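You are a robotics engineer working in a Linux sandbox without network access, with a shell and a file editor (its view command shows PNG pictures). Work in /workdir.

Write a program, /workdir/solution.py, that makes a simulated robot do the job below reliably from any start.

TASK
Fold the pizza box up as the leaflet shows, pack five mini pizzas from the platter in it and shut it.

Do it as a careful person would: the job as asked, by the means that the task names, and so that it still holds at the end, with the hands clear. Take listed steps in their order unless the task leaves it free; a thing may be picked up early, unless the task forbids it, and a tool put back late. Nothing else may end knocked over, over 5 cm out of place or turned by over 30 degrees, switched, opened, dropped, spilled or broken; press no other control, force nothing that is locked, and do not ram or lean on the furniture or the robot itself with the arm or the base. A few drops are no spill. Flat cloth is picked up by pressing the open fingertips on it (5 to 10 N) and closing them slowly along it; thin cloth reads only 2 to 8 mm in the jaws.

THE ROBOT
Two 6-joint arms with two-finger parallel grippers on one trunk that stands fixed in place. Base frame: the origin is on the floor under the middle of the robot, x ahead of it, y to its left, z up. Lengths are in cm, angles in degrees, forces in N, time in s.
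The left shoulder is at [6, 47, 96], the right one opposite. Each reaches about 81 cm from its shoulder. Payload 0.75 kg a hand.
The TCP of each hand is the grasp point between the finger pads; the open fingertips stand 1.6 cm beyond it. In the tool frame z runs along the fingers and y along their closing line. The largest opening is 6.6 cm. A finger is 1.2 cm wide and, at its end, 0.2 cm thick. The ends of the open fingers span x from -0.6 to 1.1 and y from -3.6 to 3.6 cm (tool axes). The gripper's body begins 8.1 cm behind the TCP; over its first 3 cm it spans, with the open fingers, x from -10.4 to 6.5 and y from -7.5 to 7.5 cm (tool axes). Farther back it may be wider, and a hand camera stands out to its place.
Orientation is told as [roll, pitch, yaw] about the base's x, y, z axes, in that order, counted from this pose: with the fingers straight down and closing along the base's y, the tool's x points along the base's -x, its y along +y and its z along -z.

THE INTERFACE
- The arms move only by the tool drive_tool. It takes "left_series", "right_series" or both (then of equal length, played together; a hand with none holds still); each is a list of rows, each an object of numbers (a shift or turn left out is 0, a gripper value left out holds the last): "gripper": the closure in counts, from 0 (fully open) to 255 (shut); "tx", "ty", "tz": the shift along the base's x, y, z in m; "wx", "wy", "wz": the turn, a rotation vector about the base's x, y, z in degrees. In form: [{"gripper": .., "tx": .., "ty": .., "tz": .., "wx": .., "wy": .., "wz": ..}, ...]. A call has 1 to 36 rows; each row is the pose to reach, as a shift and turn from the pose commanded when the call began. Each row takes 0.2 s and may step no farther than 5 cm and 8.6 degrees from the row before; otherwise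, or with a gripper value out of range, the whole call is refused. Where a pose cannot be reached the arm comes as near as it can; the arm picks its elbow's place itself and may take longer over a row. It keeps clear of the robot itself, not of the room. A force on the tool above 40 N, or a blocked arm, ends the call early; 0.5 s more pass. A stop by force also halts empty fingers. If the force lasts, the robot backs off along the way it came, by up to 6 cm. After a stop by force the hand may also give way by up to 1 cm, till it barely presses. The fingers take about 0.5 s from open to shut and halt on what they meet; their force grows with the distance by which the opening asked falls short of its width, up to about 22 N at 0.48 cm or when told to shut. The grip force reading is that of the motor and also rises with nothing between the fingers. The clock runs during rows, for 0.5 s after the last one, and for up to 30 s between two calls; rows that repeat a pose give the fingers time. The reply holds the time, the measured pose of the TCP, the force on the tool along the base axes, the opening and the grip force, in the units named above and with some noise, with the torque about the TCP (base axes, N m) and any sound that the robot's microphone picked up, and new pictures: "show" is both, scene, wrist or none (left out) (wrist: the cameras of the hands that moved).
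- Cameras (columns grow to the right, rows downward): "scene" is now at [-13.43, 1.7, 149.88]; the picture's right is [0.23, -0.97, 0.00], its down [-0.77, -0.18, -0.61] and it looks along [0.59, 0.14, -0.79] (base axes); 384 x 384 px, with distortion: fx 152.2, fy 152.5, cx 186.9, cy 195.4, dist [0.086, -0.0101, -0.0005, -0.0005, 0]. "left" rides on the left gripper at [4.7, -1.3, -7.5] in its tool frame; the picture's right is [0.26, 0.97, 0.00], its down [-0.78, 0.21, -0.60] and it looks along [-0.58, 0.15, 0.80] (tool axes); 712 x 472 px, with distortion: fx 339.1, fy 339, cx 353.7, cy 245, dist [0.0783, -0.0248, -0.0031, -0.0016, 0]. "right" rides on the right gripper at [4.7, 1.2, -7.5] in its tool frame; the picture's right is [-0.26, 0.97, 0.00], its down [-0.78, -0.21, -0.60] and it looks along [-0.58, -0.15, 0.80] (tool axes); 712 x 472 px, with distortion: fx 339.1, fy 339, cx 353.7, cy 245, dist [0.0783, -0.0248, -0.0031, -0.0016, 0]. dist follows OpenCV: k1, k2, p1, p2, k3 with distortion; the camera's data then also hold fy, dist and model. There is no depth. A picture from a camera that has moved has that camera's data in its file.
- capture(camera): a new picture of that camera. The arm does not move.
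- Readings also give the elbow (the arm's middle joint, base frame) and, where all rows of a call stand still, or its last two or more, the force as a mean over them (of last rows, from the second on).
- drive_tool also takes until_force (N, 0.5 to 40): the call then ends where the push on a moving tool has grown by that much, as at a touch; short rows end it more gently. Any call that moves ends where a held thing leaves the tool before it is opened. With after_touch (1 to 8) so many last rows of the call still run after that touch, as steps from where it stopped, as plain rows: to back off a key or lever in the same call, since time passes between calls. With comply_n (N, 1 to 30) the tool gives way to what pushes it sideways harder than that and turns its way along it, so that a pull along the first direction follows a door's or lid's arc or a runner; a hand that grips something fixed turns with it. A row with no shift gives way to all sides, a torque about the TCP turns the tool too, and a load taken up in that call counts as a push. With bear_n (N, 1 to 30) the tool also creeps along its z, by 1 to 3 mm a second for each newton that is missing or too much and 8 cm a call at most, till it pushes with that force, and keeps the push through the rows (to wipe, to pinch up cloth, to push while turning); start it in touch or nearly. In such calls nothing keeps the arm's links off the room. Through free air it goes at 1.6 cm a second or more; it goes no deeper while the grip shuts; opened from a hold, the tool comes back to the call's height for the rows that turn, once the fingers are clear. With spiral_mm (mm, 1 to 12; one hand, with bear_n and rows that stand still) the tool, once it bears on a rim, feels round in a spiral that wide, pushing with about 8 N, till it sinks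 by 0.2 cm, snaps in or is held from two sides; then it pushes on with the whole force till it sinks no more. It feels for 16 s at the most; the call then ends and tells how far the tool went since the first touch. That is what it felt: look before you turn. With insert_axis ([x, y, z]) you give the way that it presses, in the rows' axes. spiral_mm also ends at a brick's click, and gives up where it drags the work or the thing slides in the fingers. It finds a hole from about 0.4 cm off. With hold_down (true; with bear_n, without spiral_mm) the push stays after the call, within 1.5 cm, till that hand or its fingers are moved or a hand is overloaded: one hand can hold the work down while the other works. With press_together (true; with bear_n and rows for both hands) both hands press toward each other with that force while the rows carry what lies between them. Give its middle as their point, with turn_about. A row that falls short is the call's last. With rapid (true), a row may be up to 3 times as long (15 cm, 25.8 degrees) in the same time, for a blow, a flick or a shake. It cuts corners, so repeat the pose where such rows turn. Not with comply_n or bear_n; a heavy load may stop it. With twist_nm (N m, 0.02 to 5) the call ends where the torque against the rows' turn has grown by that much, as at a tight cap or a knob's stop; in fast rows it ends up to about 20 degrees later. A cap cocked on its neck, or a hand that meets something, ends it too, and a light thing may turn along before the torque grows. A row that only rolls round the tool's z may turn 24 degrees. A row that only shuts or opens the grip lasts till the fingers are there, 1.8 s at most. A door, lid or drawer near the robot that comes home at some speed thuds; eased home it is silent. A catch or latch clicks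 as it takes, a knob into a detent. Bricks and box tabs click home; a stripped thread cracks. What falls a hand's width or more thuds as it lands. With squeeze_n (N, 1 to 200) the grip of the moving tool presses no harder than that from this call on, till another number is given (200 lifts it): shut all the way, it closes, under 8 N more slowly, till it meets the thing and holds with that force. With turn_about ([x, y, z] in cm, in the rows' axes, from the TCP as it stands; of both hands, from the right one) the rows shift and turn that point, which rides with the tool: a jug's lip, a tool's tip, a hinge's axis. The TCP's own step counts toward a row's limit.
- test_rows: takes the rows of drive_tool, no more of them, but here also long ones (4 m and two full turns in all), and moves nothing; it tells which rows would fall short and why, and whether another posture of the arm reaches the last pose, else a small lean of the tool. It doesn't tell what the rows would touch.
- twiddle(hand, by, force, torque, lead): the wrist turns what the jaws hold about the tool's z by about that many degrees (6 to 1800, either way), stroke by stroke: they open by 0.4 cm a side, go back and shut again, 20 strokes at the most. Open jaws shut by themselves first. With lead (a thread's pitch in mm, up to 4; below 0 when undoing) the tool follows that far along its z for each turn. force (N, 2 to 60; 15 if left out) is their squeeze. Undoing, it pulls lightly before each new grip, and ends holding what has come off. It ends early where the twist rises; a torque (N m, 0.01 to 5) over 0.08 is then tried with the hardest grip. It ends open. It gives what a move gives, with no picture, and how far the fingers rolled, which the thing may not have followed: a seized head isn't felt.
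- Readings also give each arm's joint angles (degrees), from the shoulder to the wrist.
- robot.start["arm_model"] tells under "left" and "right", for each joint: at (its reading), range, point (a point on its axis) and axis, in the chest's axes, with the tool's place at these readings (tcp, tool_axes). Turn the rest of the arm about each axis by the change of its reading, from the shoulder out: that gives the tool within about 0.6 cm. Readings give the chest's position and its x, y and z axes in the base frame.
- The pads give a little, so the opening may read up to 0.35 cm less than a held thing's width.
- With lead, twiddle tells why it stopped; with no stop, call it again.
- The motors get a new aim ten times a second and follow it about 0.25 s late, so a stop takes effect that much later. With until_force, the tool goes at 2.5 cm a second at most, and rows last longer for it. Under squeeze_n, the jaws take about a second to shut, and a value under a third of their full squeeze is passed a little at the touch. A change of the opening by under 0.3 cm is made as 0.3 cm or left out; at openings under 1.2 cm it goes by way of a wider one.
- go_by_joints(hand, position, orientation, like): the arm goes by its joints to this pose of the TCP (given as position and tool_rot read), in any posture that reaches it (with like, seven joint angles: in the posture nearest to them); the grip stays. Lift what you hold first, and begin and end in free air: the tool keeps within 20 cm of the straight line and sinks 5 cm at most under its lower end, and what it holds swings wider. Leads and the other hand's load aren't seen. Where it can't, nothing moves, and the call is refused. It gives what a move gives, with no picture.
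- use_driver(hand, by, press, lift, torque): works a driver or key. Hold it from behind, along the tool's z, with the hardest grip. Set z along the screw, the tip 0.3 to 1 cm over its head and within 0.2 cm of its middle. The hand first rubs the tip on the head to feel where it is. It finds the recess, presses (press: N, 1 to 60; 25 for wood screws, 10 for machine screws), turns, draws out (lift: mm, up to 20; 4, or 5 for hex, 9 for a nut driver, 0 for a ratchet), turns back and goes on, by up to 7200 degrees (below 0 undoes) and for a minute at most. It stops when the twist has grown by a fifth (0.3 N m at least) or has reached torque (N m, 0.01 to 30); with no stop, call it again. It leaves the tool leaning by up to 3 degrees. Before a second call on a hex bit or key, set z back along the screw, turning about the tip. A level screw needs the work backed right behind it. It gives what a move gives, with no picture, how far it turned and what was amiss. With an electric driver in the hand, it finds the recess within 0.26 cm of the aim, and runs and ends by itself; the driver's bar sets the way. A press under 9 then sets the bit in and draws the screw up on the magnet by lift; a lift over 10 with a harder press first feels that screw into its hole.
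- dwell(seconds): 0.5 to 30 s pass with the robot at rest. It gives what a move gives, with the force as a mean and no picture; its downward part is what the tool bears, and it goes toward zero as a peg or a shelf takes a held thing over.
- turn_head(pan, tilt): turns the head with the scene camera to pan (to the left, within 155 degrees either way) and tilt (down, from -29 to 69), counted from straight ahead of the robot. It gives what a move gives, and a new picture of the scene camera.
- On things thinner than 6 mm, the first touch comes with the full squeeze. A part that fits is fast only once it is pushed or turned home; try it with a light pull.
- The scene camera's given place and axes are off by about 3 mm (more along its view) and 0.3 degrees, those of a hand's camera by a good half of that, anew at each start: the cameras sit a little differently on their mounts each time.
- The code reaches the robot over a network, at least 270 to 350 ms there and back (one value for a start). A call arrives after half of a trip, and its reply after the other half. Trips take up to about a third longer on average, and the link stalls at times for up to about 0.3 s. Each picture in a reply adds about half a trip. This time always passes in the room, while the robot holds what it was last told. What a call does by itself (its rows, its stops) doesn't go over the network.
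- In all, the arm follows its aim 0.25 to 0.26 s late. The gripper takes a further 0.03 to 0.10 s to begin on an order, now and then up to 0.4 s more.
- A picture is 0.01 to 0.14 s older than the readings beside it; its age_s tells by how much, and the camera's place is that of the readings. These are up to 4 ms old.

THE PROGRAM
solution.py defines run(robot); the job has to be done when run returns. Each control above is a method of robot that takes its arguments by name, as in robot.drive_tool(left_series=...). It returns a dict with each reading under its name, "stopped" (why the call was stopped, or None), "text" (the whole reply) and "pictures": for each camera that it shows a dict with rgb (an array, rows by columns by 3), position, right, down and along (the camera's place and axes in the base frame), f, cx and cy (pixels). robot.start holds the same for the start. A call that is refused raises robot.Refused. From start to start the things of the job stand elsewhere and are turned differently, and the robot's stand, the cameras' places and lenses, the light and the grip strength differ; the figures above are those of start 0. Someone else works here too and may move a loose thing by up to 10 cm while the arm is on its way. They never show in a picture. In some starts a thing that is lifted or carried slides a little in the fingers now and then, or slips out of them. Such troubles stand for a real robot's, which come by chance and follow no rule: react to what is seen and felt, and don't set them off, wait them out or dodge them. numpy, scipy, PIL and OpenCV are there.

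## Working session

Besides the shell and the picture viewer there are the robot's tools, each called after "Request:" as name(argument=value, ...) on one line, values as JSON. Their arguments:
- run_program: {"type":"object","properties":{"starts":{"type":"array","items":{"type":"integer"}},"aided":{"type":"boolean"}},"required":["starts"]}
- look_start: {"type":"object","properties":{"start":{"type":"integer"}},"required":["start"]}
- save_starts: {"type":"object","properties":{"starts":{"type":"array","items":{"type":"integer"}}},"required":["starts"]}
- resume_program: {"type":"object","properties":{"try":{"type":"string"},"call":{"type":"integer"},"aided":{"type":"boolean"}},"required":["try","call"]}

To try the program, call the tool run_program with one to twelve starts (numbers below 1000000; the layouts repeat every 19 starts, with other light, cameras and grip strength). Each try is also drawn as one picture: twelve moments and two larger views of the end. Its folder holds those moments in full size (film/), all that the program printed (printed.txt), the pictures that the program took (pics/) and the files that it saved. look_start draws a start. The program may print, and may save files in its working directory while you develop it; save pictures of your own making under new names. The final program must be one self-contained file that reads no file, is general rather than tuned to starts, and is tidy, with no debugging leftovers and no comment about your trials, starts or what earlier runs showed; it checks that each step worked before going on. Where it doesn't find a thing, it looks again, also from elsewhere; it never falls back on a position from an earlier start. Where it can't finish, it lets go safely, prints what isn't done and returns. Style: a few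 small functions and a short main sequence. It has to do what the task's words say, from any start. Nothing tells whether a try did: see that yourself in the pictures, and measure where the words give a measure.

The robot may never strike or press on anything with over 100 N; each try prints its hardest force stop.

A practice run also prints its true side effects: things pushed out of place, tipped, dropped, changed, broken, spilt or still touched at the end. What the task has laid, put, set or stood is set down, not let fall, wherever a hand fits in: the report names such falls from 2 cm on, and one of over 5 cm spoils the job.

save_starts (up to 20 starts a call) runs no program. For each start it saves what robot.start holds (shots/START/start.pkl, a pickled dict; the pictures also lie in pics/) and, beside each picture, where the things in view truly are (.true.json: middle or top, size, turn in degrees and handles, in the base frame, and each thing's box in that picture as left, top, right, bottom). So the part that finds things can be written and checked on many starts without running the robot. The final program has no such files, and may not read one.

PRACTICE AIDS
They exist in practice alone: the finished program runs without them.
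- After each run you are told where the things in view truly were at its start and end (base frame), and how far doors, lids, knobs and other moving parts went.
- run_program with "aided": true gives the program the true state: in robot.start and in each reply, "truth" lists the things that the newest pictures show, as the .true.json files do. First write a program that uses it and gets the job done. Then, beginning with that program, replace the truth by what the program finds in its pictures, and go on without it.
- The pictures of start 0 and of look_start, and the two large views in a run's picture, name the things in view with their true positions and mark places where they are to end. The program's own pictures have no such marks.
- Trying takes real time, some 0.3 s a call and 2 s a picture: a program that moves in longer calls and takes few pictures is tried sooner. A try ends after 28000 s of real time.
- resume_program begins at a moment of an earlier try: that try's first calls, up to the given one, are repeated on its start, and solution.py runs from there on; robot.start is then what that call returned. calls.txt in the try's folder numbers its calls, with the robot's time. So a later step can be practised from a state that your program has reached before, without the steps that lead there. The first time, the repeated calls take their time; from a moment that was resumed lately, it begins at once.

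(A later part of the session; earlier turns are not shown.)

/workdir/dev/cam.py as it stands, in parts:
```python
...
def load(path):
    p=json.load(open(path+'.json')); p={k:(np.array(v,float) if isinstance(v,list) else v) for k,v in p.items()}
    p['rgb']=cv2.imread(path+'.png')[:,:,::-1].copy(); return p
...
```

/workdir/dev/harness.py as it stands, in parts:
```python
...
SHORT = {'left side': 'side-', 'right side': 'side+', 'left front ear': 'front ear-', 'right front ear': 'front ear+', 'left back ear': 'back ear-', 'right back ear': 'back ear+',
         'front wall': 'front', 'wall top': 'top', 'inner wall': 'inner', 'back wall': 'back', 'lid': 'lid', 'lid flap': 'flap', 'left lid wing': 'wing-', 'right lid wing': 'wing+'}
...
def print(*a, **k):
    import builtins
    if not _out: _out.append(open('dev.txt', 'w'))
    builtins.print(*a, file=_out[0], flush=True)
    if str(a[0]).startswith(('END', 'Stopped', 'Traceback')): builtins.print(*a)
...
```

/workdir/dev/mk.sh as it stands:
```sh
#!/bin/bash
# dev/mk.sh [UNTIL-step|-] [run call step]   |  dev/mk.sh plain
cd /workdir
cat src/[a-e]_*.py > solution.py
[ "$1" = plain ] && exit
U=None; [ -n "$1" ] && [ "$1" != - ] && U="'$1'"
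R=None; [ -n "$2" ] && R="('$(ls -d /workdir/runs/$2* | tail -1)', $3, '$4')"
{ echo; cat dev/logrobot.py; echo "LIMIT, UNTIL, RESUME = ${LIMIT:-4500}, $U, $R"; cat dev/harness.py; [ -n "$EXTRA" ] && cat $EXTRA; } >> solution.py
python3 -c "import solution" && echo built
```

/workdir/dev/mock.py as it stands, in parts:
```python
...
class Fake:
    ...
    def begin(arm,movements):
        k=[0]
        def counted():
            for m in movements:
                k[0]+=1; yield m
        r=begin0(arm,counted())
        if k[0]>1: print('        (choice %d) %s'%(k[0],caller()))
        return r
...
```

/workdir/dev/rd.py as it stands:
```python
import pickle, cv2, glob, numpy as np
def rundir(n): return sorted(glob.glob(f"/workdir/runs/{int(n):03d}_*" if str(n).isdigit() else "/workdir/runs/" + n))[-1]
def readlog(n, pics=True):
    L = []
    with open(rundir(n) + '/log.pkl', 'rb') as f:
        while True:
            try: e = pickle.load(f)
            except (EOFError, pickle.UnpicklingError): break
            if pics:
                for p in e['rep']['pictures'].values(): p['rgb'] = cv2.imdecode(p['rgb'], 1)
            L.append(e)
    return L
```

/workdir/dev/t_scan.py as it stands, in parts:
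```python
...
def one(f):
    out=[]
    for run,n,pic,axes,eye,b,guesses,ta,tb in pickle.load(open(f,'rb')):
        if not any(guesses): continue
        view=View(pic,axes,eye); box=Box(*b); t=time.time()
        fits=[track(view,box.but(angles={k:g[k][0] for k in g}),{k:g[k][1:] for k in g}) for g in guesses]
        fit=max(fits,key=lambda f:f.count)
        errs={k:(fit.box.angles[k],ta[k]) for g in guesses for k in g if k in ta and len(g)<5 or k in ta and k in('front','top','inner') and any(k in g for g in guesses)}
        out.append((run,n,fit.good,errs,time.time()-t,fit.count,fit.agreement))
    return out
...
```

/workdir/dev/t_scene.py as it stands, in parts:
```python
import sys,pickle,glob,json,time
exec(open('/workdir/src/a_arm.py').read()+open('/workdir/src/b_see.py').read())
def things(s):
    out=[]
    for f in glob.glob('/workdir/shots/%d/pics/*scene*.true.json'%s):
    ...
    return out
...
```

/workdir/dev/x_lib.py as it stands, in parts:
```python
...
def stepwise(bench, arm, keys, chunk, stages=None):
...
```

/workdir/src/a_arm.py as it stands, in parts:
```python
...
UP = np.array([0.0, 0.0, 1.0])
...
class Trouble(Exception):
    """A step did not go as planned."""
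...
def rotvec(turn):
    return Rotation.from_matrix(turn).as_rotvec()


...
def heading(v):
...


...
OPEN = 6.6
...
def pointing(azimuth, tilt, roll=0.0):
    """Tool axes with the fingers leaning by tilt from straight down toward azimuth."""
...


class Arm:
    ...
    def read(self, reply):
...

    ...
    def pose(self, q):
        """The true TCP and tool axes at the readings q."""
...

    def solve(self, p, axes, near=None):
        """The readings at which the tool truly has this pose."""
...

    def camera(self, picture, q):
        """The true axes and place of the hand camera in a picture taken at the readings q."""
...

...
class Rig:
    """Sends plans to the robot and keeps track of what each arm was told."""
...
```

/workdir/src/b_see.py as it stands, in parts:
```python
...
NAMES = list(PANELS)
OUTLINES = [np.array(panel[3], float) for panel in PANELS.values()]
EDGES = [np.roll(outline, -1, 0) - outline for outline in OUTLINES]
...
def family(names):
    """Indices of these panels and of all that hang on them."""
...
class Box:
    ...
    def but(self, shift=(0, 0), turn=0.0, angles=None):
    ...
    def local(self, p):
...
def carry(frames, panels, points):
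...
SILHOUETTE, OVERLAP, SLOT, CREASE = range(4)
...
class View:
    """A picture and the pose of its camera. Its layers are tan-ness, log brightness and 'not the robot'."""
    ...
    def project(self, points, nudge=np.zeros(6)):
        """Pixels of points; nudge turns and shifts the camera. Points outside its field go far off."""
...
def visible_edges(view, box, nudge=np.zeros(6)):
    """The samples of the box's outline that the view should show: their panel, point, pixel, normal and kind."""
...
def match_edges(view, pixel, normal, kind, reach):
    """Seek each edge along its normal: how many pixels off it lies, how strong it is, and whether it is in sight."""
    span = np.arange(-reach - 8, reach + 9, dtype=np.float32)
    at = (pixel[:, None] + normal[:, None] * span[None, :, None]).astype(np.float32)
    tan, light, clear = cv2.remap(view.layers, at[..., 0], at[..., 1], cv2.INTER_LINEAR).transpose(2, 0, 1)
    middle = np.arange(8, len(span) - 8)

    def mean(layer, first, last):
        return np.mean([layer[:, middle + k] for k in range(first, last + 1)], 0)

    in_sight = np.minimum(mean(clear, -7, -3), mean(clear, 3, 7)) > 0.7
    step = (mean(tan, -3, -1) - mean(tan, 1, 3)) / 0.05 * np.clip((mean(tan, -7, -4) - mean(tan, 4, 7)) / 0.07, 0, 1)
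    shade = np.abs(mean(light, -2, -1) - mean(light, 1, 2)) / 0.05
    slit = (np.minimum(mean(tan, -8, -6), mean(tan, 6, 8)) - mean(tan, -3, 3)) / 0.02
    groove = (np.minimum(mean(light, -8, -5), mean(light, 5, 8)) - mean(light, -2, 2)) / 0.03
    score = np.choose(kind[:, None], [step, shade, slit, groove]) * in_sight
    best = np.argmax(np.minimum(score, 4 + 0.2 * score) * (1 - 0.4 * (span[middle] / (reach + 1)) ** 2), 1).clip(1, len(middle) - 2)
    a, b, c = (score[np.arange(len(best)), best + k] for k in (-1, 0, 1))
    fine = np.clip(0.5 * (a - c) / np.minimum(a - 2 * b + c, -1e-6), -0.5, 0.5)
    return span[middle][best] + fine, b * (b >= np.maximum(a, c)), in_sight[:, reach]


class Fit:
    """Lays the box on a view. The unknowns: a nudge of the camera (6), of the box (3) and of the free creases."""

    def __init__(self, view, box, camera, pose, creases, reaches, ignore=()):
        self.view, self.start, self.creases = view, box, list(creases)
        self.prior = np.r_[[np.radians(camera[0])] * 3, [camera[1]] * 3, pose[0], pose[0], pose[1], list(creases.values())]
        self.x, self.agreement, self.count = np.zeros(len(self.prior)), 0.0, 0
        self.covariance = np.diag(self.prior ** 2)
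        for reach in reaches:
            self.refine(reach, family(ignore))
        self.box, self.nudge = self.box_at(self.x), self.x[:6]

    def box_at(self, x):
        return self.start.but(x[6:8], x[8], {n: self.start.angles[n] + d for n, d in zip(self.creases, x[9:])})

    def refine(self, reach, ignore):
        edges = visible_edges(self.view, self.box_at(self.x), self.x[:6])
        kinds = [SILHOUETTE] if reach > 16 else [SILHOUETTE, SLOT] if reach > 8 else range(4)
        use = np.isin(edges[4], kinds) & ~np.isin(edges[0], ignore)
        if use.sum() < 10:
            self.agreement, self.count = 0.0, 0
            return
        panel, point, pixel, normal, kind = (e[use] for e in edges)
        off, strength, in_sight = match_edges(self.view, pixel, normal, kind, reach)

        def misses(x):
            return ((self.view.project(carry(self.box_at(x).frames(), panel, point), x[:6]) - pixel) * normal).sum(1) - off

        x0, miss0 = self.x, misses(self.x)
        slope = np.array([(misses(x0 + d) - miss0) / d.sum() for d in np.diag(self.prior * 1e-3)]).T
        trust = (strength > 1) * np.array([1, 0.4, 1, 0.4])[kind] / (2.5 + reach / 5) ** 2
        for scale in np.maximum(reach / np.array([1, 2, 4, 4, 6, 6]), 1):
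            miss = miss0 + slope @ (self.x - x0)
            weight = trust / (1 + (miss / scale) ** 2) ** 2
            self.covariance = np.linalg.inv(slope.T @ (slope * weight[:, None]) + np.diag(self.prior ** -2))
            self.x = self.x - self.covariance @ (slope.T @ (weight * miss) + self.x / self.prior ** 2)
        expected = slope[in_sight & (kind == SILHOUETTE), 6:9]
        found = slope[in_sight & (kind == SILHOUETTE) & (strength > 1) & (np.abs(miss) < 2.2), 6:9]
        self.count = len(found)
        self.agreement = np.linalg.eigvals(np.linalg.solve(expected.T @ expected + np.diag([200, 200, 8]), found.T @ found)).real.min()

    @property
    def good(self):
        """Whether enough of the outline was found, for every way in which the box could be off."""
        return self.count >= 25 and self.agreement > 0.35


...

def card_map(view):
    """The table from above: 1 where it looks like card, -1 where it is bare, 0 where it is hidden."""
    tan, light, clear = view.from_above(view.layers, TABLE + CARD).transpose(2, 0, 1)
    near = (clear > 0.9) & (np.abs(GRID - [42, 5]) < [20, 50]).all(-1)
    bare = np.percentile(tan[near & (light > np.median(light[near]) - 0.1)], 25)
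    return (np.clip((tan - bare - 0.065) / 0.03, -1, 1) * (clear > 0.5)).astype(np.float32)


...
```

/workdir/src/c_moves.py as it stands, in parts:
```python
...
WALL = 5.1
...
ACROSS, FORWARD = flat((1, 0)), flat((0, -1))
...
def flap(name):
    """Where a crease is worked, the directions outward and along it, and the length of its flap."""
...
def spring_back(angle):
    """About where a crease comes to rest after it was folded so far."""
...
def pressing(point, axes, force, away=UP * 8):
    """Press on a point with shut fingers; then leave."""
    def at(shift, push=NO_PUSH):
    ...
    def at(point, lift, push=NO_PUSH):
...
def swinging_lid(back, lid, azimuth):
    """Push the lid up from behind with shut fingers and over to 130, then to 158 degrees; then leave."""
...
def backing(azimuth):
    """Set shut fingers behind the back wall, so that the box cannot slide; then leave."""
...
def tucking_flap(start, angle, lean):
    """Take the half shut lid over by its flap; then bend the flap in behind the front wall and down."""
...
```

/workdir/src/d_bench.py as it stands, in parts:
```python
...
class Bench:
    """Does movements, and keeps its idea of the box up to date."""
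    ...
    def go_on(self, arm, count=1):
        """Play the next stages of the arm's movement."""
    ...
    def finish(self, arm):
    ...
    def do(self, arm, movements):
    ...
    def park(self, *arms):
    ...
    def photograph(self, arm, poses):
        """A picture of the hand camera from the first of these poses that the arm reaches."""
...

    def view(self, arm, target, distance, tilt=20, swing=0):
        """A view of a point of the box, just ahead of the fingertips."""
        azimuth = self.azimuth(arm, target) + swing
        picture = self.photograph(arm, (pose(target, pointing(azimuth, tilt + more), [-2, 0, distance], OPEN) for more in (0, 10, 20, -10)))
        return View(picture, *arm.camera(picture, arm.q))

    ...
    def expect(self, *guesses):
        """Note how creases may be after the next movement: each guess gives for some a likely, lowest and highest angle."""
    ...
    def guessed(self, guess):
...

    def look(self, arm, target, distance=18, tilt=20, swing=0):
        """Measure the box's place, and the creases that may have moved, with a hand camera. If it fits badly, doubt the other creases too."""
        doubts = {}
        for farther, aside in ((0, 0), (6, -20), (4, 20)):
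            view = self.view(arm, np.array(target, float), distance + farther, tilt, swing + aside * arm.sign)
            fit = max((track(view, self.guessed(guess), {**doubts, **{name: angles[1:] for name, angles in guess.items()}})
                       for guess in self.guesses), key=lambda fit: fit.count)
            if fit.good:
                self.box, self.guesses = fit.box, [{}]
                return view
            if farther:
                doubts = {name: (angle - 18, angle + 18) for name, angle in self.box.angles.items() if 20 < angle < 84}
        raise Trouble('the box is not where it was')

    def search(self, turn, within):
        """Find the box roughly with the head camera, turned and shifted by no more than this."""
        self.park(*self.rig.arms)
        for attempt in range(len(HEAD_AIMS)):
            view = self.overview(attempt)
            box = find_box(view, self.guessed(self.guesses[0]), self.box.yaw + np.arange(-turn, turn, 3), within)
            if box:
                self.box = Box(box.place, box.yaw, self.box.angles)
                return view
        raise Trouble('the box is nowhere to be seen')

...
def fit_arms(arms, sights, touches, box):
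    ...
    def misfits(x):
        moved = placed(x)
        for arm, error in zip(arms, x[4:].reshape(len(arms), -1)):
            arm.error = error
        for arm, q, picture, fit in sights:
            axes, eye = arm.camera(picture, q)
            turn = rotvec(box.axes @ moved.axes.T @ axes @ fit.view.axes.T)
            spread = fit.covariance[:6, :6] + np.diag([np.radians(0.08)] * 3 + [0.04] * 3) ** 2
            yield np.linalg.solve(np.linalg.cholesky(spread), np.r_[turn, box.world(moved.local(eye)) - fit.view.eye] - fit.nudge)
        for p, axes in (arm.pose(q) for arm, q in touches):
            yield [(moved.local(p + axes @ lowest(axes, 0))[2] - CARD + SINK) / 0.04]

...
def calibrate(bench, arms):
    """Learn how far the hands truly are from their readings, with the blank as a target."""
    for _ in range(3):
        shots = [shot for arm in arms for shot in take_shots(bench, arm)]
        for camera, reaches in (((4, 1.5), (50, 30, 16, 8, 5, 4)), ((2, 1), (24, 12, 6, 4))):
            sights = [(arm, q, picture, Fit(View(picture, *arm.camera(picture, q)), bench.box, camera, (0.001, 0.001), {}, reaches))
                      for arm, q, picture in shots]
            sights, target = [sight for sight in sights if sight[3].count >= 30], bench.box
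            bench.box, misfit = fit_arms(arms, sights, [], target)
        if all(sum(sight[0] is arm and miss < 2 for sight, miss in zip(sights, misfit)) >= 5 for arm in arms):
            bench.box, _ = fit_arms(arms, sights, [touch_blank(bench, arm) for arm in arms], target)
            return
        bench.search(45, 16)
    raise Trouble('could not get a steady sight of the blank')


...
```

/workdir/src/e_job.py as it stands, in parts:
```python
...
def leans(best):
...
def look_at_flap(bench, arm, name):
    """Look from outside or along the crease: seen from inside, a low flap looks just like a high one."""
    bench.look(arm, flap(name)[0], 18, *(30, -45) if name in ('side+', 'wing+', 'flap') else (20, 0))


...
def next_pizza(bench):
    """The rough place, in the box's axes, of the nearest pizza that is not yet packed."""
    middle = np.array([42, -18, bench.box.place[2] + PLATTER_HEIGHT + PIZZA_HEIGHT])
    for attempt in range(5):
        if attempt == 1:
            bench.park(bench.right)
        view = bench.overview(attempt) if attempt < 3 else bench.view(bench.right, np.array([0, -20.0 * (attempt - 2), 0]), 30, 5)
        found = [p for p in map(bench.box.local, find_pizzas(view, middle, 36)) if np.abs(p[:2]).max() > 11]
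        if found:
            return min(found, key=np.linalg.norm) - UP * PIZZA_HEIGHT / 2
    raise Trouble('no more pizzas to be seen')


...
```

```bash
cd /workdir; cat dev/mock.py; cat dev/t_look.py; cat dev/seq.py; cat dev/sum.sh; cat dev/t_calls.py; cat dev/x_lib.py
```

```text
"""Kinematic mock: runs the job with perfect looks; reports hand-hand clearance and hand-box clearance in flights."""
import sys, pickle, glob, traceback
sys.path.insert(0,'/workdir/dev')
for _f in sorted(glob.glob('/workdir/src/[a-e]_*.py')): exec(compile(open(_f).read(),_f,'exec'))
np.set_printoptions(precision=1,suppress=True,linewidth=200)
def hand_balls(s, gap):
    B = [(0.3, k * (gap / 2 + y), z, r) for k in (-1, 1) for y, z, r in ((0.15, 1.1, 0.5), (0.4, 0, 0.8), (0.7, -1.6, 1.15), (0.9, -3.6, 1.7), (0.7, -6.0, 2.3))]
    B += [(0, y, -9.5, 2.4) for y in (-5.8, -3, 0, 3, 5.8)] + [(0, 0, z, 3.3) for z in (-12.5, -16, -20)]
    B += [(-8.0, 0, -11.3, 3.0), (-4.5, 0, -12.3, 1.6), (5.2, 1.2 * s, -8.3, 1.5), (3, 1.0 * s, -9.5, 1.3)]
    return np.array(B)
def arm_balls(arm, q, gap):
    p, R, _, pt = arm.chain(q); B = hand_balls(arm.sign, gap)
    fore = pt[3] + (pt[2] - pt[3]) * np.linspace(0.1, 1, 8)[:, None]
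    return np.vstack([np.c_[p + B[:, :3] @ R.T, B[:, 3]], np.c_[fore, np.full(8, 3.0)]])
def apart(A, B):
    return (np.linalg.norm(A[:, None, :3] - B[None, :, :3], axis=2) - A[:, None, 3] - B[None, :, 3]).min()
def box_clear(box, B):
    best=(99,None)
    for i,(turn,shift) in enumerate(zip(*box.frames())):
        l=(B[:,:3]-shift)@turn
        out=np.maximum((l[:,:2]@OUTWARD[i].T-(OUTLINES[i]*OUTWARD[i]).sum(1)).max(1),0)
        d=np.hypot(out,l[:,2])-B[:,3]-0.15
        if d.min()<best[0]: best=(d.min(),NAMES[i]+'/%d'%d.argmin())
    return best
class Refused(Exception): pass
class Fake:
    Refused=Refused
    def __init__(s,start):
        s.start=start; s.arms={n:Arm(n,start) for n in ('left','right')}
        s.q={n:a.q.copy() for n,a in s.arms.items()}; s.cmd={n:a.command for n,a in s.arms.items()}; s.gap={n:6.6 for n in s.arms}
        s.clock=0; s.calls=0; s.trace=[]; s.pics=0
    def reply(s,show=None):
        r={'stopped':None,'text':'heard: click, click','pictures':{c:None for c in ('left','right','scene')}}
        s.calls+=1; s.clock+=0.9; s.pics+=bool(show)
        for n,a in s.arms.items():
            p,R=a.forward(s.q[n]); r[n+'_position']=p; r[n+'_tool_rot']=Rotation.from_matrix(R@DOWN).as_euler('xyz',degrees=True)
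            r[n+'_joint angles']=np.insert(np.degrees(s.q[n]),2,0); r[n+'_grip_width']=0.85 if getattr(s,'thin',0) else max(s.gap[n]+0.6,5)
        return r
    def drive_tool(s,show=None,**kw):
        for n,a in s.arms.items():
            rows=kw.get(n+'_series')
            if not rows: continue
            assert len(rows)<=36
            p0,R0=s.cmd[n]; pp,Rp=p0,R0
            for r in rows:
                p=p0+100*np.array([r['tx'],r['ty'],r['tz']]); R=rotation(np.radians([r['wx'],r['wy'],r['wz']]))@R0
                assert np.linalg.norm(p-pp)<=5 and np.degrees(np.linalg.norm(rotvec(R@Rp.T)))<=8.6
                pp,Rp=p,R; s.gap[n]=OPEN*(1-r['gripper']/255)
                q=a.inverse(p,R,s.q[n])
                if q is None: print('   !! command out of reach',n,p); continue
                real=s.bench.rig.arms[n=='right']
                s.q[n]=q-real.lead(q)-real.strain(q,real.push)*0
            s.cmd[n]=(p,R)
        s.clock+=0.2*max(len(kw.get(n+'_series') or []) for n in s.arms)
        return s.reply(show)
    def go_by_joints(s,hand,position,orientation,like):
        R=Rotation.from_euler('xyz',orientation,degrees=True).as_matrix()@DOWN; s.cmd[hand]=(np.array(position),R)
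        q=s.arms[hand].inverse(np.array(position),R,np.radians(np.delete(like,2))); d=np.abs(q-s.q[hand]).max()
        if d>0.2: print('   go_by_joints big',hand,np.degrees(q-s.q[hand]))
        s.q[hand]=q-s.bench.rig.arms[hand=='right'].lead(q)
        return s.reply()
    def turn_head(s,**kw): return s.reply(True)
def main(n,verbose=True,jitter=(0,0,0)):
    global View, calibrate, free_place, find_box, pizzas_in_box, next_pizza, close_sight
    start=pickle.load(open('/workdir/shots/%d/start.pkl'%n,'rb'))
    import json
    things=json.load(open('/workdir/shots/%d/pics/000_scene.true.json'%n))['things']
    tb=[t for t in things if t['name']=='pizza box'][0]; pizzas=[np.array(t['centre']) for t in things if t['name']=='mini pizza']
    for c in ('left','right'):
        for t in json.load(open('/workdir/shots/%d/pics/000_%s.true.json'%(n,c)))['things']:
            if t['name']=='mini pizza' and all(np.linalg.norm(p-t['centre'])>1 for p in pizzas): pizzas.append(np.array(t['centre']))
    robot=Fake(start); bench=Bench(robot); robot.bench=bench; packed=[]
    def report(what,flight):
        tr,robot.trace=robot.trace,[]
        if not tr: return
        hh=min(apart(arm_balls(bench.left,q['left'],g['left']),arm_balls(bench.right,q['right'],g['right'])) for _,q,g in tr)
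        name=tr[0][0]; arm=bench.rig.arms[name=='right']
        balls=[arm_balls(arm,q[name],g[name]) for _,q,g in tr]
        bc=min((box_clear(bench.box,B if flight else B[10:]) for B in balls),key=lambda x:x[0])
        low=min((B[(0 if flight else 10):,2]-B[(0 if flight else 10):,3]).min() for B in balls)-74
        deck=min(np.min(np.hypot(np.maximum(B[:,0]-17,0),np.maximum(B[:,2]-83.3,0))-B[:,3]) for B in balls)
        flag=('HANDS ' if hh<1.5 else '')+('BOX ' if bc[0]<(1 if flight else 0.3) else '')+('LOW ' if low<(3 if flight else 1) else '')+('DECK ' if deck<1.5 else '')
        q=np.degrees([t[1][name] for t in tr])
        if verbose or flag: print('  %-5s %-28s rows %3d hands %5.1f box %5.1f %-14s low %4.1f deck %4.1f q5 %4.0f..%4.0f q3>%3.0f %s'%(name,what,len(tr),hh,bc[0],bc[1],low,deck,q[:,4].min(),q[:,4].max(),q[:,2].min(),flag))
    def caller():
        return '/'.join([f.name for f in traceback.extract_stack() if f.filename.endswith(('d_bench.py','e_job.py')) and f.name not in ('<lambda>','insist','do','begin','go_on','finish','photograph','view')][-2:])
    fly0,play0=bench.rig.fly,bench.rig.play; state={'fly':False}
    def fly(arm,q,gap):
        state['fly']=True; fly0(arm,q,gap); state['fly']=False; report('fly '+caller(),True)
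    def play(arm,plan,**o):
        for q,g,_ in plan: robot.trace.append((arm.name,{a.name:(q if a is arm else a.goal) for a in bench.rig.arms},{a.name:(g if a is arm else a.gap) for a in bench.rig.arms}))
        r=play0(arm,plan,**o)
        if not state['fly']: report(caller(),False)
        return r
    bench.rig.fly,bench.rig.play=fly,play
    begin0=bench.begin
    def begin(arm,movements):
        k=[0]
        def counted():
            for m in movements:
                k[0]+=1; yield m
        r=begin0(arm,counted())
        if k[0]>1: print('        (choice %d) %s'%(k[0],caller()))
        return r
    bench.begin=begin
    class View:
        def __init__(s,*a): pass
    Arm.camera=lambda s,p,q:(None,None)
    bench.overview=lambda attempt=0: robot.turn_head()
    def look(arm,target,distance=18,tilt=20,swing=0):
        # the world changes first
        bench.box=bench.guessed(bench.guesses[0]); bench.guesses=[{}]
        a=bench.box.angles
        for e in ('back ear+','back ear-'): pass
        bench.view(arm,np.array(target,float),distance,tilt,swing)
    bench.look=look
    find_box=lambda view,box,yaws,within: Box([*tb['centre'][:2],74],tb['yaw']) if within>50 else bench.box
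    def calibrate(bench,arms):
        for arm in arms: take_shots(bench,arm)
    free_place=lambda view,box,x,front,y: Box([x+jitter[0],y+1+jitter[1],74],jitter[2],box.angles)
    def pizzas_in_box(bench):
        bench.look(bench.right,(0,0,0),20,10); return list(packed)
    def next_pizza(bench):
        return bench.box.local(pizzas[len(packed)%len(pizzas)])
    def close_sight(bench,source,movements):
        bench.begin(bench.right,movements); bench.todo[bench.right]=[]; return source,True
    global pack_one
    if not hasattr(main,'pack0'): main.pack0=pack_one
    def pack_one(bench,target): main.pack0(bench,target); packed.append(target)
    for step in STEPS:
        if verbose: print(step.__name__, 'calls',robot.calls,'clock',round(robot.clock),'pics',robot.pics)
        robot.thin=step.__name__=='roll_front'
        try: step(bench)
        except Trouble as t: print('TROUBLE',n,step.__name__,t); return
    bench.park(*bench.rig.arms)
    print(n,'done calls',robot.calls,'clock',round(robot.clock),'pics',robot.pics,{k:round(v) for k,v in bench.box.angles.items()} if verbose else '')
if __name__=='__main__':
    if sys.argv[1]=='-v': main(int(sys.argv[2]))
    else:
        for n in sys.argv[1:]: print('start',n); main(int(n),False)
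"""t_look.py RUN call...: redo the looks that ended at these calls (all their views), print and draw."""
from newlib import *
import os
def looks(run):
    L=readlog(run); base=int(os.environ.get('BASE',0)); out=[]; cur=None
    for e in L:
        if 'look' in e['note']: cur=e['note']
        for h,pic in e['rep']['pictures'].items():
            if h!='scene' and cur and e['n'] and h==cur['args'][0]:
                S=cur['look']; arm=Arm(h,e['rep']); arm.error=S['arms'][h=='right']['error']
                out.append((e['n']+base,View(pic,*arm.camera(pic,arm.q)),Box(*S['boxes'][0]),S['guesses'],tangles(e['rep']),tbox(e['rep'])))
    return out
def redo(view,box,guesses):
    return max((track(view,box.but(angles={n:g[n][0] for n in g}),{n:g[n][1:] for n in g}) for g in guesses),key=lambda f:f.count)
if __name__=='__main__':
    want=list(map(int,sys.argv[2:])); ims=[]
    for n,view,box,guesses,ta,tb in looks(sys.argv[1]):
        if n in want:
            f=redo(view,box,guesses); print(n,f.count,round(f.agreement,2),f.box.place,round(f.box.yaw,1),tb,' '.join('%s %.0f/%.0f'%(k,f.box.angles[k],v) for k,v in ta.items() if abs(f.box.angles[k]-v)>3))
            im=cv2.resize(draw(view,f.box,f.nudge),None,fx=0.6,fy=0.6,interpolation=cv2.INTER_AREA); cv2.putText(im,str(n),(4,16),0,0.6,(0,255,255),2); ims.append(im)
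    while len(ims)%3: ims.append(ims[0]*0)
    cv2.imwrite('/workdir/tmp/o.png',np.vstack([np.hstack(ims[i:i+3]) for i in range(0,len(ims),3)]))
"""seq.py RUNPREFIX [keys]: per start, estimate/truth after each look, for the first unsure crease"""
import sys,glob,re
keys=sys.argv[2].split(',') if len(sys.argv)>2 else ['inner','side-','side+','wing+','flap','wing-']
for d in sorted(glob.glob('/workdir/runs/%s*'%sys.argv[1])):
    seq={k:[] for k in keys}
    for l in open(d+'/dev.txt'):
        m=re.match(r'#(\d+) \d+s (\w+) .*\| (.*)',l)
        if not m or m[2] not in ('once','look_at_flap','push_over','tuck','lift','roll'): continue
        pairs=dict(re.findall(r'(\S+) (-?\d+/\S+)',m[3]))
        for k in keys:
            if k in pairs and (not seq[k] or seq[k][-1].split('/')[0]!=pairs[k].split('/')[0] or len(pairs)<3): seq[k].append(pairs[k].replace('-0','0'))
    print(d.split('start')[1], ' | '.join(k+' '+' '.join(v) for k,v in seq.items() if v))
#!/bin/bash
cd /workdir; for d in runs/$1*; do echo -n "${d##*start}: "; grep -E "^== (raise_sides|roll|shut)|Trying|Stopped|Traceback|not in" $d/dev.txt | sed 's/== //; s/Trying again to /RETRY /; s/the force on the tool passed its limit at/F>/; s/(the readings.*//; s/stopped in //; s/ at #/#/; s/Not done.*//' | cut -c1-110 | tr '\n' ';'; echo; done
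from newlib import *
L=readlog(sys.argv[1],False); a,b=int(sys.argv[2]),int(sys.argv[3]); keys=sys.argv[4].split(',') if len(sys.argv)>4 else []
import os
base=int(os.environ.get('BASE',0))
sts=sorted(glob.glob(rundir(sys.argv[1])+'/st_*.pkl'))
for e in L[a-base:b-base+1]:
    n=e['n']+base; r=e['rep']
    if 'left_position' not in r: print(n,e['name']); continue
    S=pickle.load(open(([s for s in sts if int(s[-7:-4])<n] or sts)[-1],'rb')); box=Box(*S['boxes'][0]); out=''
    for i,h in enumerate(('left','right')):
        if h+'_series' in e['kw']:
            arm=Arm(h,r); arm.error=S['arms'][i]['error']; p,R=arm.pose(arm.q); w=r[h+'_grip_width']
            tips=[box.local(p+R@np.array([0.3,s*w/2,TIP])) for s in (-1,1)]
            out+='%s %d rows tips %s %s F%s w%.2f/%.0f '%(h[0],len(e['kw'][h+'_series']),tips[0],tips[1],np.round(np.array(r[h+'_ft_force'])@box.axes),w,r[h+'_finger_force'])
    t=tangles(r); tb=tbox(r)
    print(n,e['name'][:5],out,' '.join('%s %.0f'%(k,t[k]) for k in keys if k in t),'' if tb is None else tb,r['stopped'] or '')
def probe(bench, arm, what, keys, reply):
    T = reply.get('truth') or []; a = {SHORT[t['name'][10:]]: t['now'] for t in T if t['name'][10:] in SHORT}
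    b = [np.array([*t['centre'][:2], t['yaw']]) for t in T if t['name'] == 'pizza box']
    p, R = arm.pose(arm.q); w = arm.width; pg, Rg = arm.pose(arm.goal)
    tips = [bench.box.local(p + R @ np.array([0.3, s * w / 2, TIP])) for s in (-1, 1)]
    print(what, *tips, 'e', (p + R[:, 2] * TIP - pg - Rg[:, 2] * TIP) @ bench.box.axes, np.round(np.degrees(rotvec(R @ Rg.T)) @ bench.box.axes, 1), 'F', np.round(np.array(reply[arm.name + '_ft_force']) @ bench.box.axes),
          'w %.2f/%.2f/%.0f' % (w, arm.gap, reply[arm.name + '_finger_force']), ' '.join('%s %.1f' % (_ab(k), a[k]) for k in keys if k in a), *b)
def stepwise(bench, arm, keys, chunk, stages=None):
    k = 0
    while bench.todo[arm]:
        plan, options = bench.todo[arm].pop(0)
        n = chunk if stages is None or k in stages else len(plan)
        for i in range(0, len(plan), n):
            probe(bench, arm, '%d.%d' % (k, i), keys, bench.rig.play(arm, plan[i:i + n], **options))
        k += 1
```

```bash
cd /workdir; grep -h "^END" runs/05[19]*/dev.txt runs/060*/dev.txt | sed 's/.*\] //' | python3 -c "
import sys,re
for l in sys.stdin:
    d=dict(re.findall(r'(\S+) (-?\d+)',l)); print({k:d.get(k) for k in ('back','lid','flap','wing-','wing+','side-','side+','front','top','inner','be-','be+')})
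"; cat dev/logrobot.py; cat dev/newlib.py
```

```text
{'back': '88', 'lid': '94', 'flap': '86', 'wing-': '90', 'wing+': '97', 'side-': '91', 'side+': '90', 'front': '90', 'top': '80', 'inner': '99', 'be-': '90', 'be+': '90'}
{'back': '-0', 'lid': '0', 'flap': '0', 'wing-': '0', 'wing+': '0', 'side-': None, 'side+': None, 'front': None, 'top': '4', 'inner': '2', 'be-': '90', 'be+': '91'}
{'back': '-0', 'lid': '0', 'flap': '0', 'wing-': '0', 'wing+': '0', 'side-': '92', 'side+': None, 'front': None, 'top': None, 'inner': None, 'be-': '96', 'be+': '90'}
{'back': '-0', 'lid': '-0', 'flap': '0', 'wing-': '0', 'wing+': '0', 'side-': '78', 'side+': None, 'front': None, 'top': None, 'inner': None, 'be-': '87', 'be+': '91'}
{'back': '-0', 'lid': None, 'flap': None, 'wing-': None, 'wing+': None, 'side-': '80', 'side+': '80', 'front': '49', 'top': '46', 'inner': '62', 'be-': '91', 'be+': '90'}
{'back': '88', 'lid': '94', 'flap': '86', 'wing-': '91', 'wing+': None, 'side-': '90', 'side+': None, 'front': '89', 'top': '90', 'inner': '89', 'be-': '90', 'be+': '90'}
{'back': '0', 'lid': '-0', 'flap': '0', 'wing-': '0', 'wing+': '0', 'side-': '65', 'side+': None, 'front': None, 'top': None, 'inner': None, 'be-': '91', 'be+': '0'}
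{'back': '88', 'lid': '94', 'flap': '86', 'wing-': '90', 'wing+': None, 'side-': '91', 'side+': None, 'front': '89', 'top': '92', 'inner': '87', 'be-': '90', 'be+': '89'}
{'back': '-0', 'lid': '0', 'flap': None, 'wing-': '0', 'wing+': '0', 'side-': '68', 'side+': '8', 'front': None, 'top': None, 'inner': '11', 'be-': '91', 'be+': '0'}
{'back': '88', 'lid': None, 'flap': '86', 'wing-': None, 'wing+': None, 'side-': None, 'side+': None, 'front': '89', 'top': '88', 'inner': '91', 'be-': '89', 'be+': '90'}
{'back': '-0', 'lid': None, 'flap': None, 'wing-': None, 'wing+': None, 'side-': '73', 'side+': '17', 'front': '0', 'top': '0', 'inner': '4', 'be-': None, 'be+': '0'}
{'back': '88', 'lid': '93', 'flap': '86', 'wing-': '91', 'wing+': None, 'side-': '89', 'side+': None, 'front': '89', 'top': '86', 'inner': '94', 'be-': '90', 'be+': '90'}
{'back': '88', 'lid': '94', 'flap': '86', 'wing-': '90', 'wing+': None, 'side-': None, 'side+': None, 'front': '89', 'top': '89', 'inner': '90', 'be-': '90', 'be+': '90'}
{'back': '38', 'lid': '46', 'flap': '56', 'wing-': '90', 'wing+': '96', 'side-': None, 'side+': None, 'front': None, 'top': '90', 'inner': None, 'be-': '93', 'be+': None}
{'back': '16', 'lid': '45', 'flap': '56', 'wing-': '90', 'wing+': '17', 'side-': '89', 'side+': '89', 'front': None, 'top': None, 'inner': None, 'be-': '90', 'be+': '99'}
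{'back': '53', 'lid': '55', 'flap': '34', 'wing-': '87', 'wing+': '94', 'side-': '89', 'side+': None, 'front': None, 'top': '84', 'inner': None, 'be-': '91', 'be+': '91'}
{'back': '-0', 'lid': '0', 'flap': '0', 'wing-': '0', 'wing+': '21', 'side-': None, 'side+': None, 'front': '89', 'top': '88', 'inner': None, 'be-': None, 'be+': '91'}
{'back': '88', 'lid': '94', 'flap': '86', 'wing-': '91', 'wing+': '96', 'side-': '90', 'side+': None, 'front': '89', 'top': '88', 'inner': '91', 'be-': '90', 'be+': '90'}
{'back': '88', 'lid': '93', 'flap': '87', 'wing-': '90', 'wing+': '96', 'side-': '89', 'side+': '89', 'front': '89', 'top': '89', 'inner': '90', 'be-': '90', 'be+': '91'}
{'back': '-0', 'lid': '0', 'flap': None, 'wing-': '0', 'wing+': '1', 'side-': '71', 'side+': '13', 'front': None, 'top': None, 'inner': '7', 'be-': None, 'be+': '1'}
{'back': '-0', 'lid': None, 'flap': None, 'wing-': None, 'wing+': None, 'side-': '78', 'side+': '12', 'front': '0', 'top': '0', 'inner': '6', 'be-': None, 'be+': '1'}
{'back': '53', 'lid': '55', 'flap': '-4', 'wing-': '86', 'wing+': '92', 'side-': '90', 'side+': None, 'front': None, 'top': None, 'inner': None, 'be-': '90', 'be+': '90'}
import pickle, cv2, threading, os, time, sys
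class Log:
    def __init__(self, robot, limit=3000):
        self.r = robot; self.Refused = robot.Refused; self.start = robot.start; self.f = open('log.pkl', 'wb'); self.n = 0
        self.note = {}; self.t0 = time.time(); self.idle = time.time(); self.limit = limit
        threading.Thread(target=self.watch, daemon=True).start()
        self.put('start', {}, robot.start)
    def watch(self):
        ev = threading.Event()
        while True:
            ev.wait(5)
            if (self.idle and time.time() - self.idle > 240) or time.time() - self.t0 > self.limit + 200:
                print('WATCHDOG', flush=True); os._exit(3)
    def put(self, name, kw, rep):
        rep = dict(rep); rep.pop('text', None) if name == 'capture' else None
        rep['pictures'] = {c: {**p, 'rgb': cv2.imencode('.jpg', p['rgb'], [1, 97, 7, 0x111111])[1]} for c, p in (rep.get('pictures') or {}).items()}
        pickle.dump(dict(n=self.n, name=name, kw=kw, rep=rep, note=self.note, real=time.time() - self.t0), self.f); self.f.flush(); self.note = {}; self.n += 1
    def __getattr__(self, name):
        def call(**kw):
            if time.time() - self.t0 > self.limit: raise SystemExit('real-time limit')
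            self.idle = None
            try: rep = getattr(self.r, name)(**kw)
            finally: self.idle = time.time()
            self.put(name, kw, rep); return rep
        return call
import sys,pickle,glob,json,time
sys.path.insert(0,'/workdir/dev')
for _f in ('a_arm','b_see'): exec(compile(open('/workdir/src/%s.py'%_f).read(),_f,'exec'))
from rd import readlog, rundir
np.set_printoptions(precision=2,suppress=True,linewidth=200)
SHORT = {'left side': 'side-', 'right side': 'side+', 'left front ear': 'front ear-', 'right front ear': 'front ear+', 'left back ear': 'back ear-', 'right back ear': 'back ear+',
         'front wall': 'front', 'wall top': 'top', 'inner wall': 'inner', 'back wall': 'back', 'lid': 'lid', 'lid flap': 'flap', 'left lid wing': 'wing-', 'right lid wing': 'wing+'}
def tangles(r): return {SHORT[t['name'][10:]]: t['now'] for t in r.get('truth') or [] if t['name'][10:] in SHORT}
def tbox(r):
    for t in r.get('truth') or []:
        if t['name']=='pizza box': return np.array([*t['centre'][:2],t['yaw']])
def draw(view,box,nudge=np.zeros(6)):
    im=np.ascontiguousarray(view.picture['rgb'][...,::-1]).copy()
    panel,pt,pix,n,kind=visible_edges(view,box,nudge)
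    for p,k in zip(pix,kind): cv2.circle(im,(int(round(p[0]*4)),int(round(p[1]*4))),6,[(0,255,0),(255,0,0),(0,0,255),(255,255,0)][k],-1,cv2.LINE_AA,2)
    return im
```

```bash
cd /workdir; cp -r src tmp/src_060; python3 - <<'EOF'
import re
s=open('src/b_see.py').read()
a=s.index('class Fit:'); b=s.index('def card_map')
new='''class Fit:
    """Lays the box on some views. The unknowns: a nudge of each camera (6), of the box (3) and of the free creases."""

    def __init__(self, views, box, camera, pose, creases, reaches, ignore=()):
        self.views, self.start, self.creases = views, box, list(creases)
        self.prior = np.r_[np.tile(np.repeat([np.radians(camera[0]), camera[1]], 3), len(views)), pose[0], pose[0], pose[1], list(creases.values())]
        self.x, self.agreement, self.count = np.zeros(len(self.prior)), 0.0, 0
        self.covariance = np.diag(self.prior ** 2)
        for reach in reaches:
            self.refine(reach, family(ignore))
        self.nudges, self.box = self.unpack(self.x)

    def unpack(self, x):
        nudges, shift, (turn, *folds) = np.split(x, 6 * len(self.views) + np.array([0, 2]))
        return nudges.reshape(-1, 6), self.start.but(shift, turn, {n: self.start.angles[n] + d for n, d in zip(self.creases, folds)})

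    def refine(self, reach, ignore):
        kinds = [SILHOUETTE] if reach > 16 else [SILHOUETTE, SLOT] if reach > 8 else range(4)
        (nudges, box), parts = self.unpack(self.x), []
        for view, nudge in zip(self.views, nudges):
            edges = visible_edges(view, box, nudge)
            panel, point, pixel, normal, kind = (e[np.isin(edges[4], kinds) & ~np.isin(edges[0], ignore)] for e in edges)
            parts.append((panel, point, pixel, normal, kind, *match_edges(view, pixel, normal, kind, reach)))
        pixel, normal, kind, off, strength, in_sight = map(np.concatenate, list(zip(*parts))[2:])

        def misses(x):
            nudges, box = self.unpack(x)
            frames = box.frames()
            moved = np.vstack([view.project(carry(frames, *part[:2]), nudge) for view, nudge, part in zip(self.views, nudges, parts)])
            return ((moved - pixel) * normal).sum(1) - off

        x0, miss0 = self.x, misses(self.x)
        slope = np.array([(misses(x0 + d) - miss0) / d.sum() for d in np.diag(self.prior * 1e-3)]).T
        trust = (strength > 1) * np.array([1, 0.4, 1, 0.4])[kind] / (2.5 + reach / 5) ** 2
        for scale in np.maximum(reach / np.array([1, 2, 4, 4, 6, 6]), 1):
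            miss = miss0 + slope @ (self.x - x0)
            weight = trust / (1 + (miss / scale) ** 2) ** 2
            self.covariance = np.linalg.inv(slope.T @ (slope * weight[:, None]) + np.diag(self.prior ** -2))
            self.x = self.x - self.covariance @ (slope.T @ (weight * miss) + self.x / self.prior ** 2)
        expected = slope[in_sight & (kind == SILHOUETTE), nudges.size:nudges.size + 3]
        found = slope[in_sight & (kind == SILHOUETTE) & (strength > 1) & (np.abs(miss) < 2.2), nudges.size:nudges.size + 3]
        self.count = len(found)
        self.agreement = np.linalg.eigvals(np.linalg.solve(expected.T @ expected + np.diag([200, 200, 8]), found.T @ found)).real.min()

    @property
    def good(self):
        """Whether enough of the outline was found, for every way in which the box could be off."""
        return self.count >= 25 and self.agreement > 0.35

    def evidence(self, angles=None, names=NAMES):
        """How well the box lies on the views with these angles: by its area, and by the edges of the named panels."""
        box, score = self.box.but(angles=angles), 0.0
        for view, nudge in zip(self.views, self.nudges):
            edges = visible_edges(view, box, nudge)
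            pixel, normal, kind = (e[np.isin(edges[0], family(names)) & (edges[4] != CREASE)] for e in edges[2:])
            off, strength, in_sight = match_edges(view, pixel, normal, kind, 4)
            found = np.clip(strength / 2, 0, 1) * np.exp(-(off / 2.5) ** 2)
            score += cover(view, box, nudge) / 260 + np.where(kind == SILHOUETTE, found - 0.4, 0.6 * found - 0.2) @ in_sight
        return score


def cover(view, box, nudge):
    """The pixels of card that the box covers in a view, less the pixels of other things."""
    frames, mask = box.frames(), np.zeros(view.card.shape, np.uint8)
    for i, outline in enumerate(OUTLINES):
        rim = (outline[:, None] + EDGES[i][:, None] * np.linspace(0, 0.9, 10)[:, None]).reshape(-1, 2)
        pixels = view.project(carry(frames, [i] * len(rim), np.c_[rim, np.zeros(len(rim))]), nudge)
        cv2.fillPoly(mask, [np.round(pixels.clip(-9999, 9999) * 16).astype(np.int32)], 1, shift=4)
    return view.card[mask > 0].sum()


def track(views, box, unsure):
    """Refit the box in views of a hand camera; unsure gives the range of each crease that may have moved."""
    loose = {name: 1.5 for name, angle in box.angles.items() if angle and name not in unsure}
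    fits = [Fit(views, box, (0.1, 0.05), (1.5, 5), {}, reaches, unsure) for reaches in ((12, 6, 4), (40, 24, 12, 6, 4))]
    fit, angles = max(fits, key=lambda f: f.count), {}
    for name, (low, high) in unsure.items():
        angles[name] = max(np.arange(low, high + 0.1, 2.0),
                           key=lambda a: fit.evidence({**angles, name: a}, [name]) - ((a - box.angles[name]) / (high - low) * 4) ** 2)
    return Fit(views, fit.box.but(angles=angles), (0.1, 0.05), (0.5, 2), {**loose, **dict.fromkeys(unsure, 5.0)}, (6, 4, 4))


'''
s=s[:a]+new+s[b:]
s=s.replace('''    tan, light, clear = cv2.remap(view.layers, at[..., 0], at[..., 1], cv2.INTER_LINEAR).transpose(2, 0, 1)
    middle''','''    tan, light, clear = cv2.remap(view.layers, at[..., 0], at[..., 1], cv2.INTER_LINEAR).transpose(2, 0, 1) if len(at) else np.zeros((3, 0, len(span)))
    middle''')
open('src/b_see.py','w').write(s)

s=open('src/d_bench.py').read()
a=s.index('    def look(self'); b=s.index('    def search(self')
s=s[:a]+'''    def look(self, arm, target, distance=18, tilt=20, facing=None):
        """Measure the box's place, and the creases that may have moved, with a hand camera; with facing, also look in that direction."""
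        target = np.array(target, float)
        azimuth = self.azimuth(arm, target)
        views = [] if facing is None else [self.view(arm, target, 16, 5, facing)]
        for farther, aside in ((0, 0), (6, -20), (4, 35)):
            views.append(self.view(arm, target, distance + farther, tilt, azimuth + aside * arm.sign))
            fit = max((track(views, self.guessed(guess), {name: angles[1:] for name, angles in guess.items()}) for guess in self.guesses), key=Fit.evidence)
            if fit.good:
                self.box, self.guesses = fit.box, [{}]
                return views[-1]
        raise Trouble('the box is not where it was')

'''+s[b:]
s=s.replace('''    def view(self, arm, target, distance, tilt=20, swing=0):
        """A view of a point of the box, just ahead of the fingertips."""
        azimuth = self.azimuth(arm, target) + swing
        picture = self.photograph(arm, (pose(target, pointing(azimuth, tilt + more), [-2, 0, distance], OPEN) for more in (0, 10, 20, -10)))
''','''    def view(self, arm, target, distance, tilt, azimuth):
        """A view of a point of the box, just ahead of the fingertips."""
        picture = self.photograph(arm, (pose(target, pointing(azimuth, tilt + more), [-2, 0, distance], OPEN) for more in (0, 7, -7, 14, -14, 21)))
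''')
s=s.replace("turn = rotvec(box.axes @ moved.axes.T @ axes @ fit.view.axes.T)","turn = rotvec(box.axes @ moved.axes.T @ axes @ fit.views[0].axes.T)")
s=s.replace("- fit.view.eye] - fit.nudge)","- fit.views[0].eye] - fit.nudges[0])")
s=s.replace("Fit(View(picture, *arm.camera(picture, q)), bench.box","Fit([View(picture, *arm.camera(picture, q))], bench.box")
open('src/d_bench.py','w').write(s)

s=open('src/e_job.py').read()
s=s.replace('''    """Look from outside or along the crease: seen from inside, a low flap looks just like a high one."""
    bench.look(arm, flap(name)[0], 18, *(30, -45) if name in ('side+', 'wing+', 'flap') else (20, 0))
''','''    """Look at a far flap from beyond it too: seen from inside, a low flap looks just like a high one."""
    crease, out = flap(name)[:2]
    bench.look(arm, crease, facing=heading(-out) if out @ (crease - bench.box.local(arm.shoulder)) > -15 else None)
''')
s=s.replace("np.array([0, -20.0 * (attempt - 2), 0]), 30, 5)","np.array([0, -20.0 * (attempt - 2), 0]), 30, 5, 20)")
open('src/e_job.py','w').write(s)
EOF
sed -i 's/view=View(pic,axes,eye); box/view=[View(pic,axes,eye)]; box/; s/fit=max(fits,key=lambda f:f.count)/fit=max(fits,key=Fit.evidence)/' dev/t_scan.py
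ls tmp/looks_*; cd dev; time python3 t_scan.py
```

```text
tmp/looks_051_start13.pkl
tmp/looks_051_start6.pkl
tmp/looks_059_start13.pkl
tmp/looks_059_start14.pkl
tmp/looks_059_start16.pkl
tmp/looks_059_start2.pkl
tmp/looks_059_start3.pkl
tmp/looks_059_start4.pkl
tmp/looks_059_start5.pkl
tmp/looks_059_start8.pkl
283 looks, good 221 mean time 0.44 errs>4,8,15: [np.int64(57), np.int64(32), np.int64(23)] of 241
1_13#256 front 26/13 top 22/4 inner 30/2; 1_6#173 top 62/47 inner 30/61; 1_6#234 top 35/52; 1_6#263 front 21/7 top 34/65 inner 38/87; 1_6#265 front 33/7 top 17/65 inner 41/87; 1_6#267 front 32/7 top 16/65 inner 30/87; 1_6#275 inner 48/87; 9_13#145 front ear+ 87/74; 9_16#152 side+ 71/8; 9_16#158 side+ 69/8; 9_16#184 back ear+ 87/0; 9_2#142 side+ 5/71; 9_2#219 top 80/92 inner 99/87; 9_4#284 top 80/88 inner 99/91; 9_4#301 wing+ 40/32; 9_5#124 side+ 64/17; 9_5#126 side+ 61/17; 9_5#132 side+ 65/17; 9_5#138 side+ 63/17; 9_8#210 wing+ 40/29; 9_8#261 wing- 3/19
real	1m10.332s
user	2m7.741s
sys	0m0.404s
```

```bash
cd /workdir; cat > tmp/x61.py <<'EOF'
exec(open('/workdir/dev/x_lib.py').read())
LAY = {9:(37.5,3.2,95),13:(40.6,9.8,115),15:(36.1,2.5,125),5:(41.7,12,135),3:(45.9,6.6,105),6:(46.6,15.2,115),18:(42.4,7.4,95),16:(34.3,5,125),2:(36.3,11.6,110),12:(40.1,6.6,145)}
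_last = {}
_call0 = Rig.call
def _call(self, control, **a):
    r = _call0(self, control, **a)
    if r.get('truth'):
        _last.setdefault('ta', {}).update({SHORT[t['name'][10:]]: t['now'] for t in r['truth'] if t['name'][10:] in SHORT})
        _last['tb'] = ([np.array([*t['centre'][:2], t['yaw']]) for t in r['truth'] if t['name'] == 'pizza box'] + [_last.get('tb')])[0]
    return r
Rig.call = _call
_laf, _view0 = look_at_flap, Bench.view
def _view(self, arm, target, *a):
    v = _view0(self, arm, target, *a); _last.setdefault('views', []).append((a, v.picture, v.axes, v.eye)); return v
Bench.view = _view
def look_at_flap(bench, arm, name):
    box, guesses = bench.box, bench.guesses; _last['views'] = []
    if name in ('side+', 'wing+', 'flap'):
        crease, out = flap(name)[:2]
        for d, t, az in ((16, 10, heading(-out) + 80), (20, 5, heading(-out) + 40)):
            try: bench.view(arm, crease, d, t, az)
            except OutOfReach: print('no view', name, d, t, az)
    try: _laf(bench, arm, name)
    finally:
        with open('views.pkl', 'ab') as f: pickle.dump((name, _last['views'], (box.place, box.yaw, box.angles), guesses, dict(_last['ta']), _last['tb']), f)
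    if abs(bench.box.angles[name] - _last['ta'][name]) > 6:
        print('OVERRIDE', name); bench.box = bench.box.but(angles={name: _last['ta'][name]})
_curl0 = curl
def curl(bench, arm, name, least, top, lean):
    if name == 'flap':
        b = [t['centre'] for t in bench.robot.start['truth'] if t['name'] == 'pizza box'][0]
        top = min(LAY.values(), key=lambda l: np.hypot(l[0] - b[0], l[1] - b[1]))[2]; least = spring_back(top) - 9; print('FLAP TOP', top)
    _curl0(bench, arm, name, least, top, lean)
def shut(bench):
    left, right = bench.rig.arms
    def lid_guess(back, lid):
        return {'back': (back, back - 8, back + 8), 'lid': (lid, lid - 12, lid + 12)}
    angles = bench.box.angles; print('FLAP REST', angles['flap'], _last['ta']['flap'])
    bench.begin(right, (pressing(np.array([0, -9.9, WALL]), pointing(85 - more, 42), 10, FORWARD * 10 + UP * 4) for more in (0, 10, 20)))
    bench.go_on(right)
    bench.expect(lid_guess(88, 70), lid_guess(50, 40), lid_guess(21, 0))
    bench.begin(left, (swinging_lid(angles['back'], angles['lid'], azimuth) for azimuth in (-75, -65, -55)))
    bench.go_on(left)
    bench.finish(right)
    bench.go_on(left)
    bench.look(right, (0, -10, 4), 16, 40)
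    angles = bench.box.angles
    bench.expect(lid_guess(88, 92), lid_guess(54, 57), lid_guess(70, 70))
    bench.begin(right, (tucking_flap(angles['back'] + angles['lid'], angles['flap'], lean) for lean in leans(3)))
    bench.go_on(right)
    bench.begin(left, (backing(azimuth) for azimuth in (-80, -65)))
    bench.go_on(left)
    stepwise(bench, right, ('back', 'lid', 'flap'), 5, [0])
    bench.do(right, (pressing(np.array([0, -7, WALL]), pointing(70, tilt), 5) for tilt in (30, 36)))
    bench.park(left)
    bench.box = bench.box.but(angles={'flap': 86})
    bench.look(right, (0, -6, 4), 20, 35)
    print('BEFORE DWELL', {k: _last['ta'][k] for k in ('back', 'lid', 'flap')})
    bench.robot.dwell(seconds=20)
STEPS = STEPS[:-1] + (shut,)
EOF
sed -i 's/def look(arm,target,distance=18,tilt=20,swing=0):/def look(arm,target,distance=18,tilt=20,facing=None):/; s/        bench.view(arm,np.array(target,float),distance,tilt,swing)/        target=np.array(target,float)\n        if facing is not None: bench.view(arm,target,16,5,facing)\n        bench.view(arm,target,distance,tilt,bench.azimuth(arm,target))/' dev/mock.py
python3 dev/mock.py 12; LIMIT=5400 EXTRA=tmp/x61.py dev/mk.sh -; python3 -c "
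import pickle; print(pickle.load(open('shots/3/start.pkl','rb')).keys())"
```

```text
start 12
        (choice 3) once/look_at_flap
        (choice 3) once/look_at_flap
        (choice 3) once/look_at_flap
        (choice 3) once/look_at_flap
        (choice 3) one_more/pack_one
        (choice 3) one_more/pack_one
  right fly shut/once                rows  13 hands   8.3 box  -0.3 lid/0          low 11.8 deck 17.9 q5   32..  36 q3> 96 BOX 
12 done calls 353 clock 1043 pics 62 
built
dict_keys(['stopped', 'text', 'clock', 'left_position', 'left_tool_rot', 'left_ft_force', 'left_torque', 'left_grip_width', 'left_finger_force', 'left_joint angles', 'left_elbow', 'right_position', 'right_tool_rot', 'right_ft_force', 'right_torque', 'right_grip_width', 'right_finger_force', 'right_joint angles', 'right_elbow', 'chest position', 'chest axes', 'head pan, tilt', 'pictures', 'arm_model'])
```

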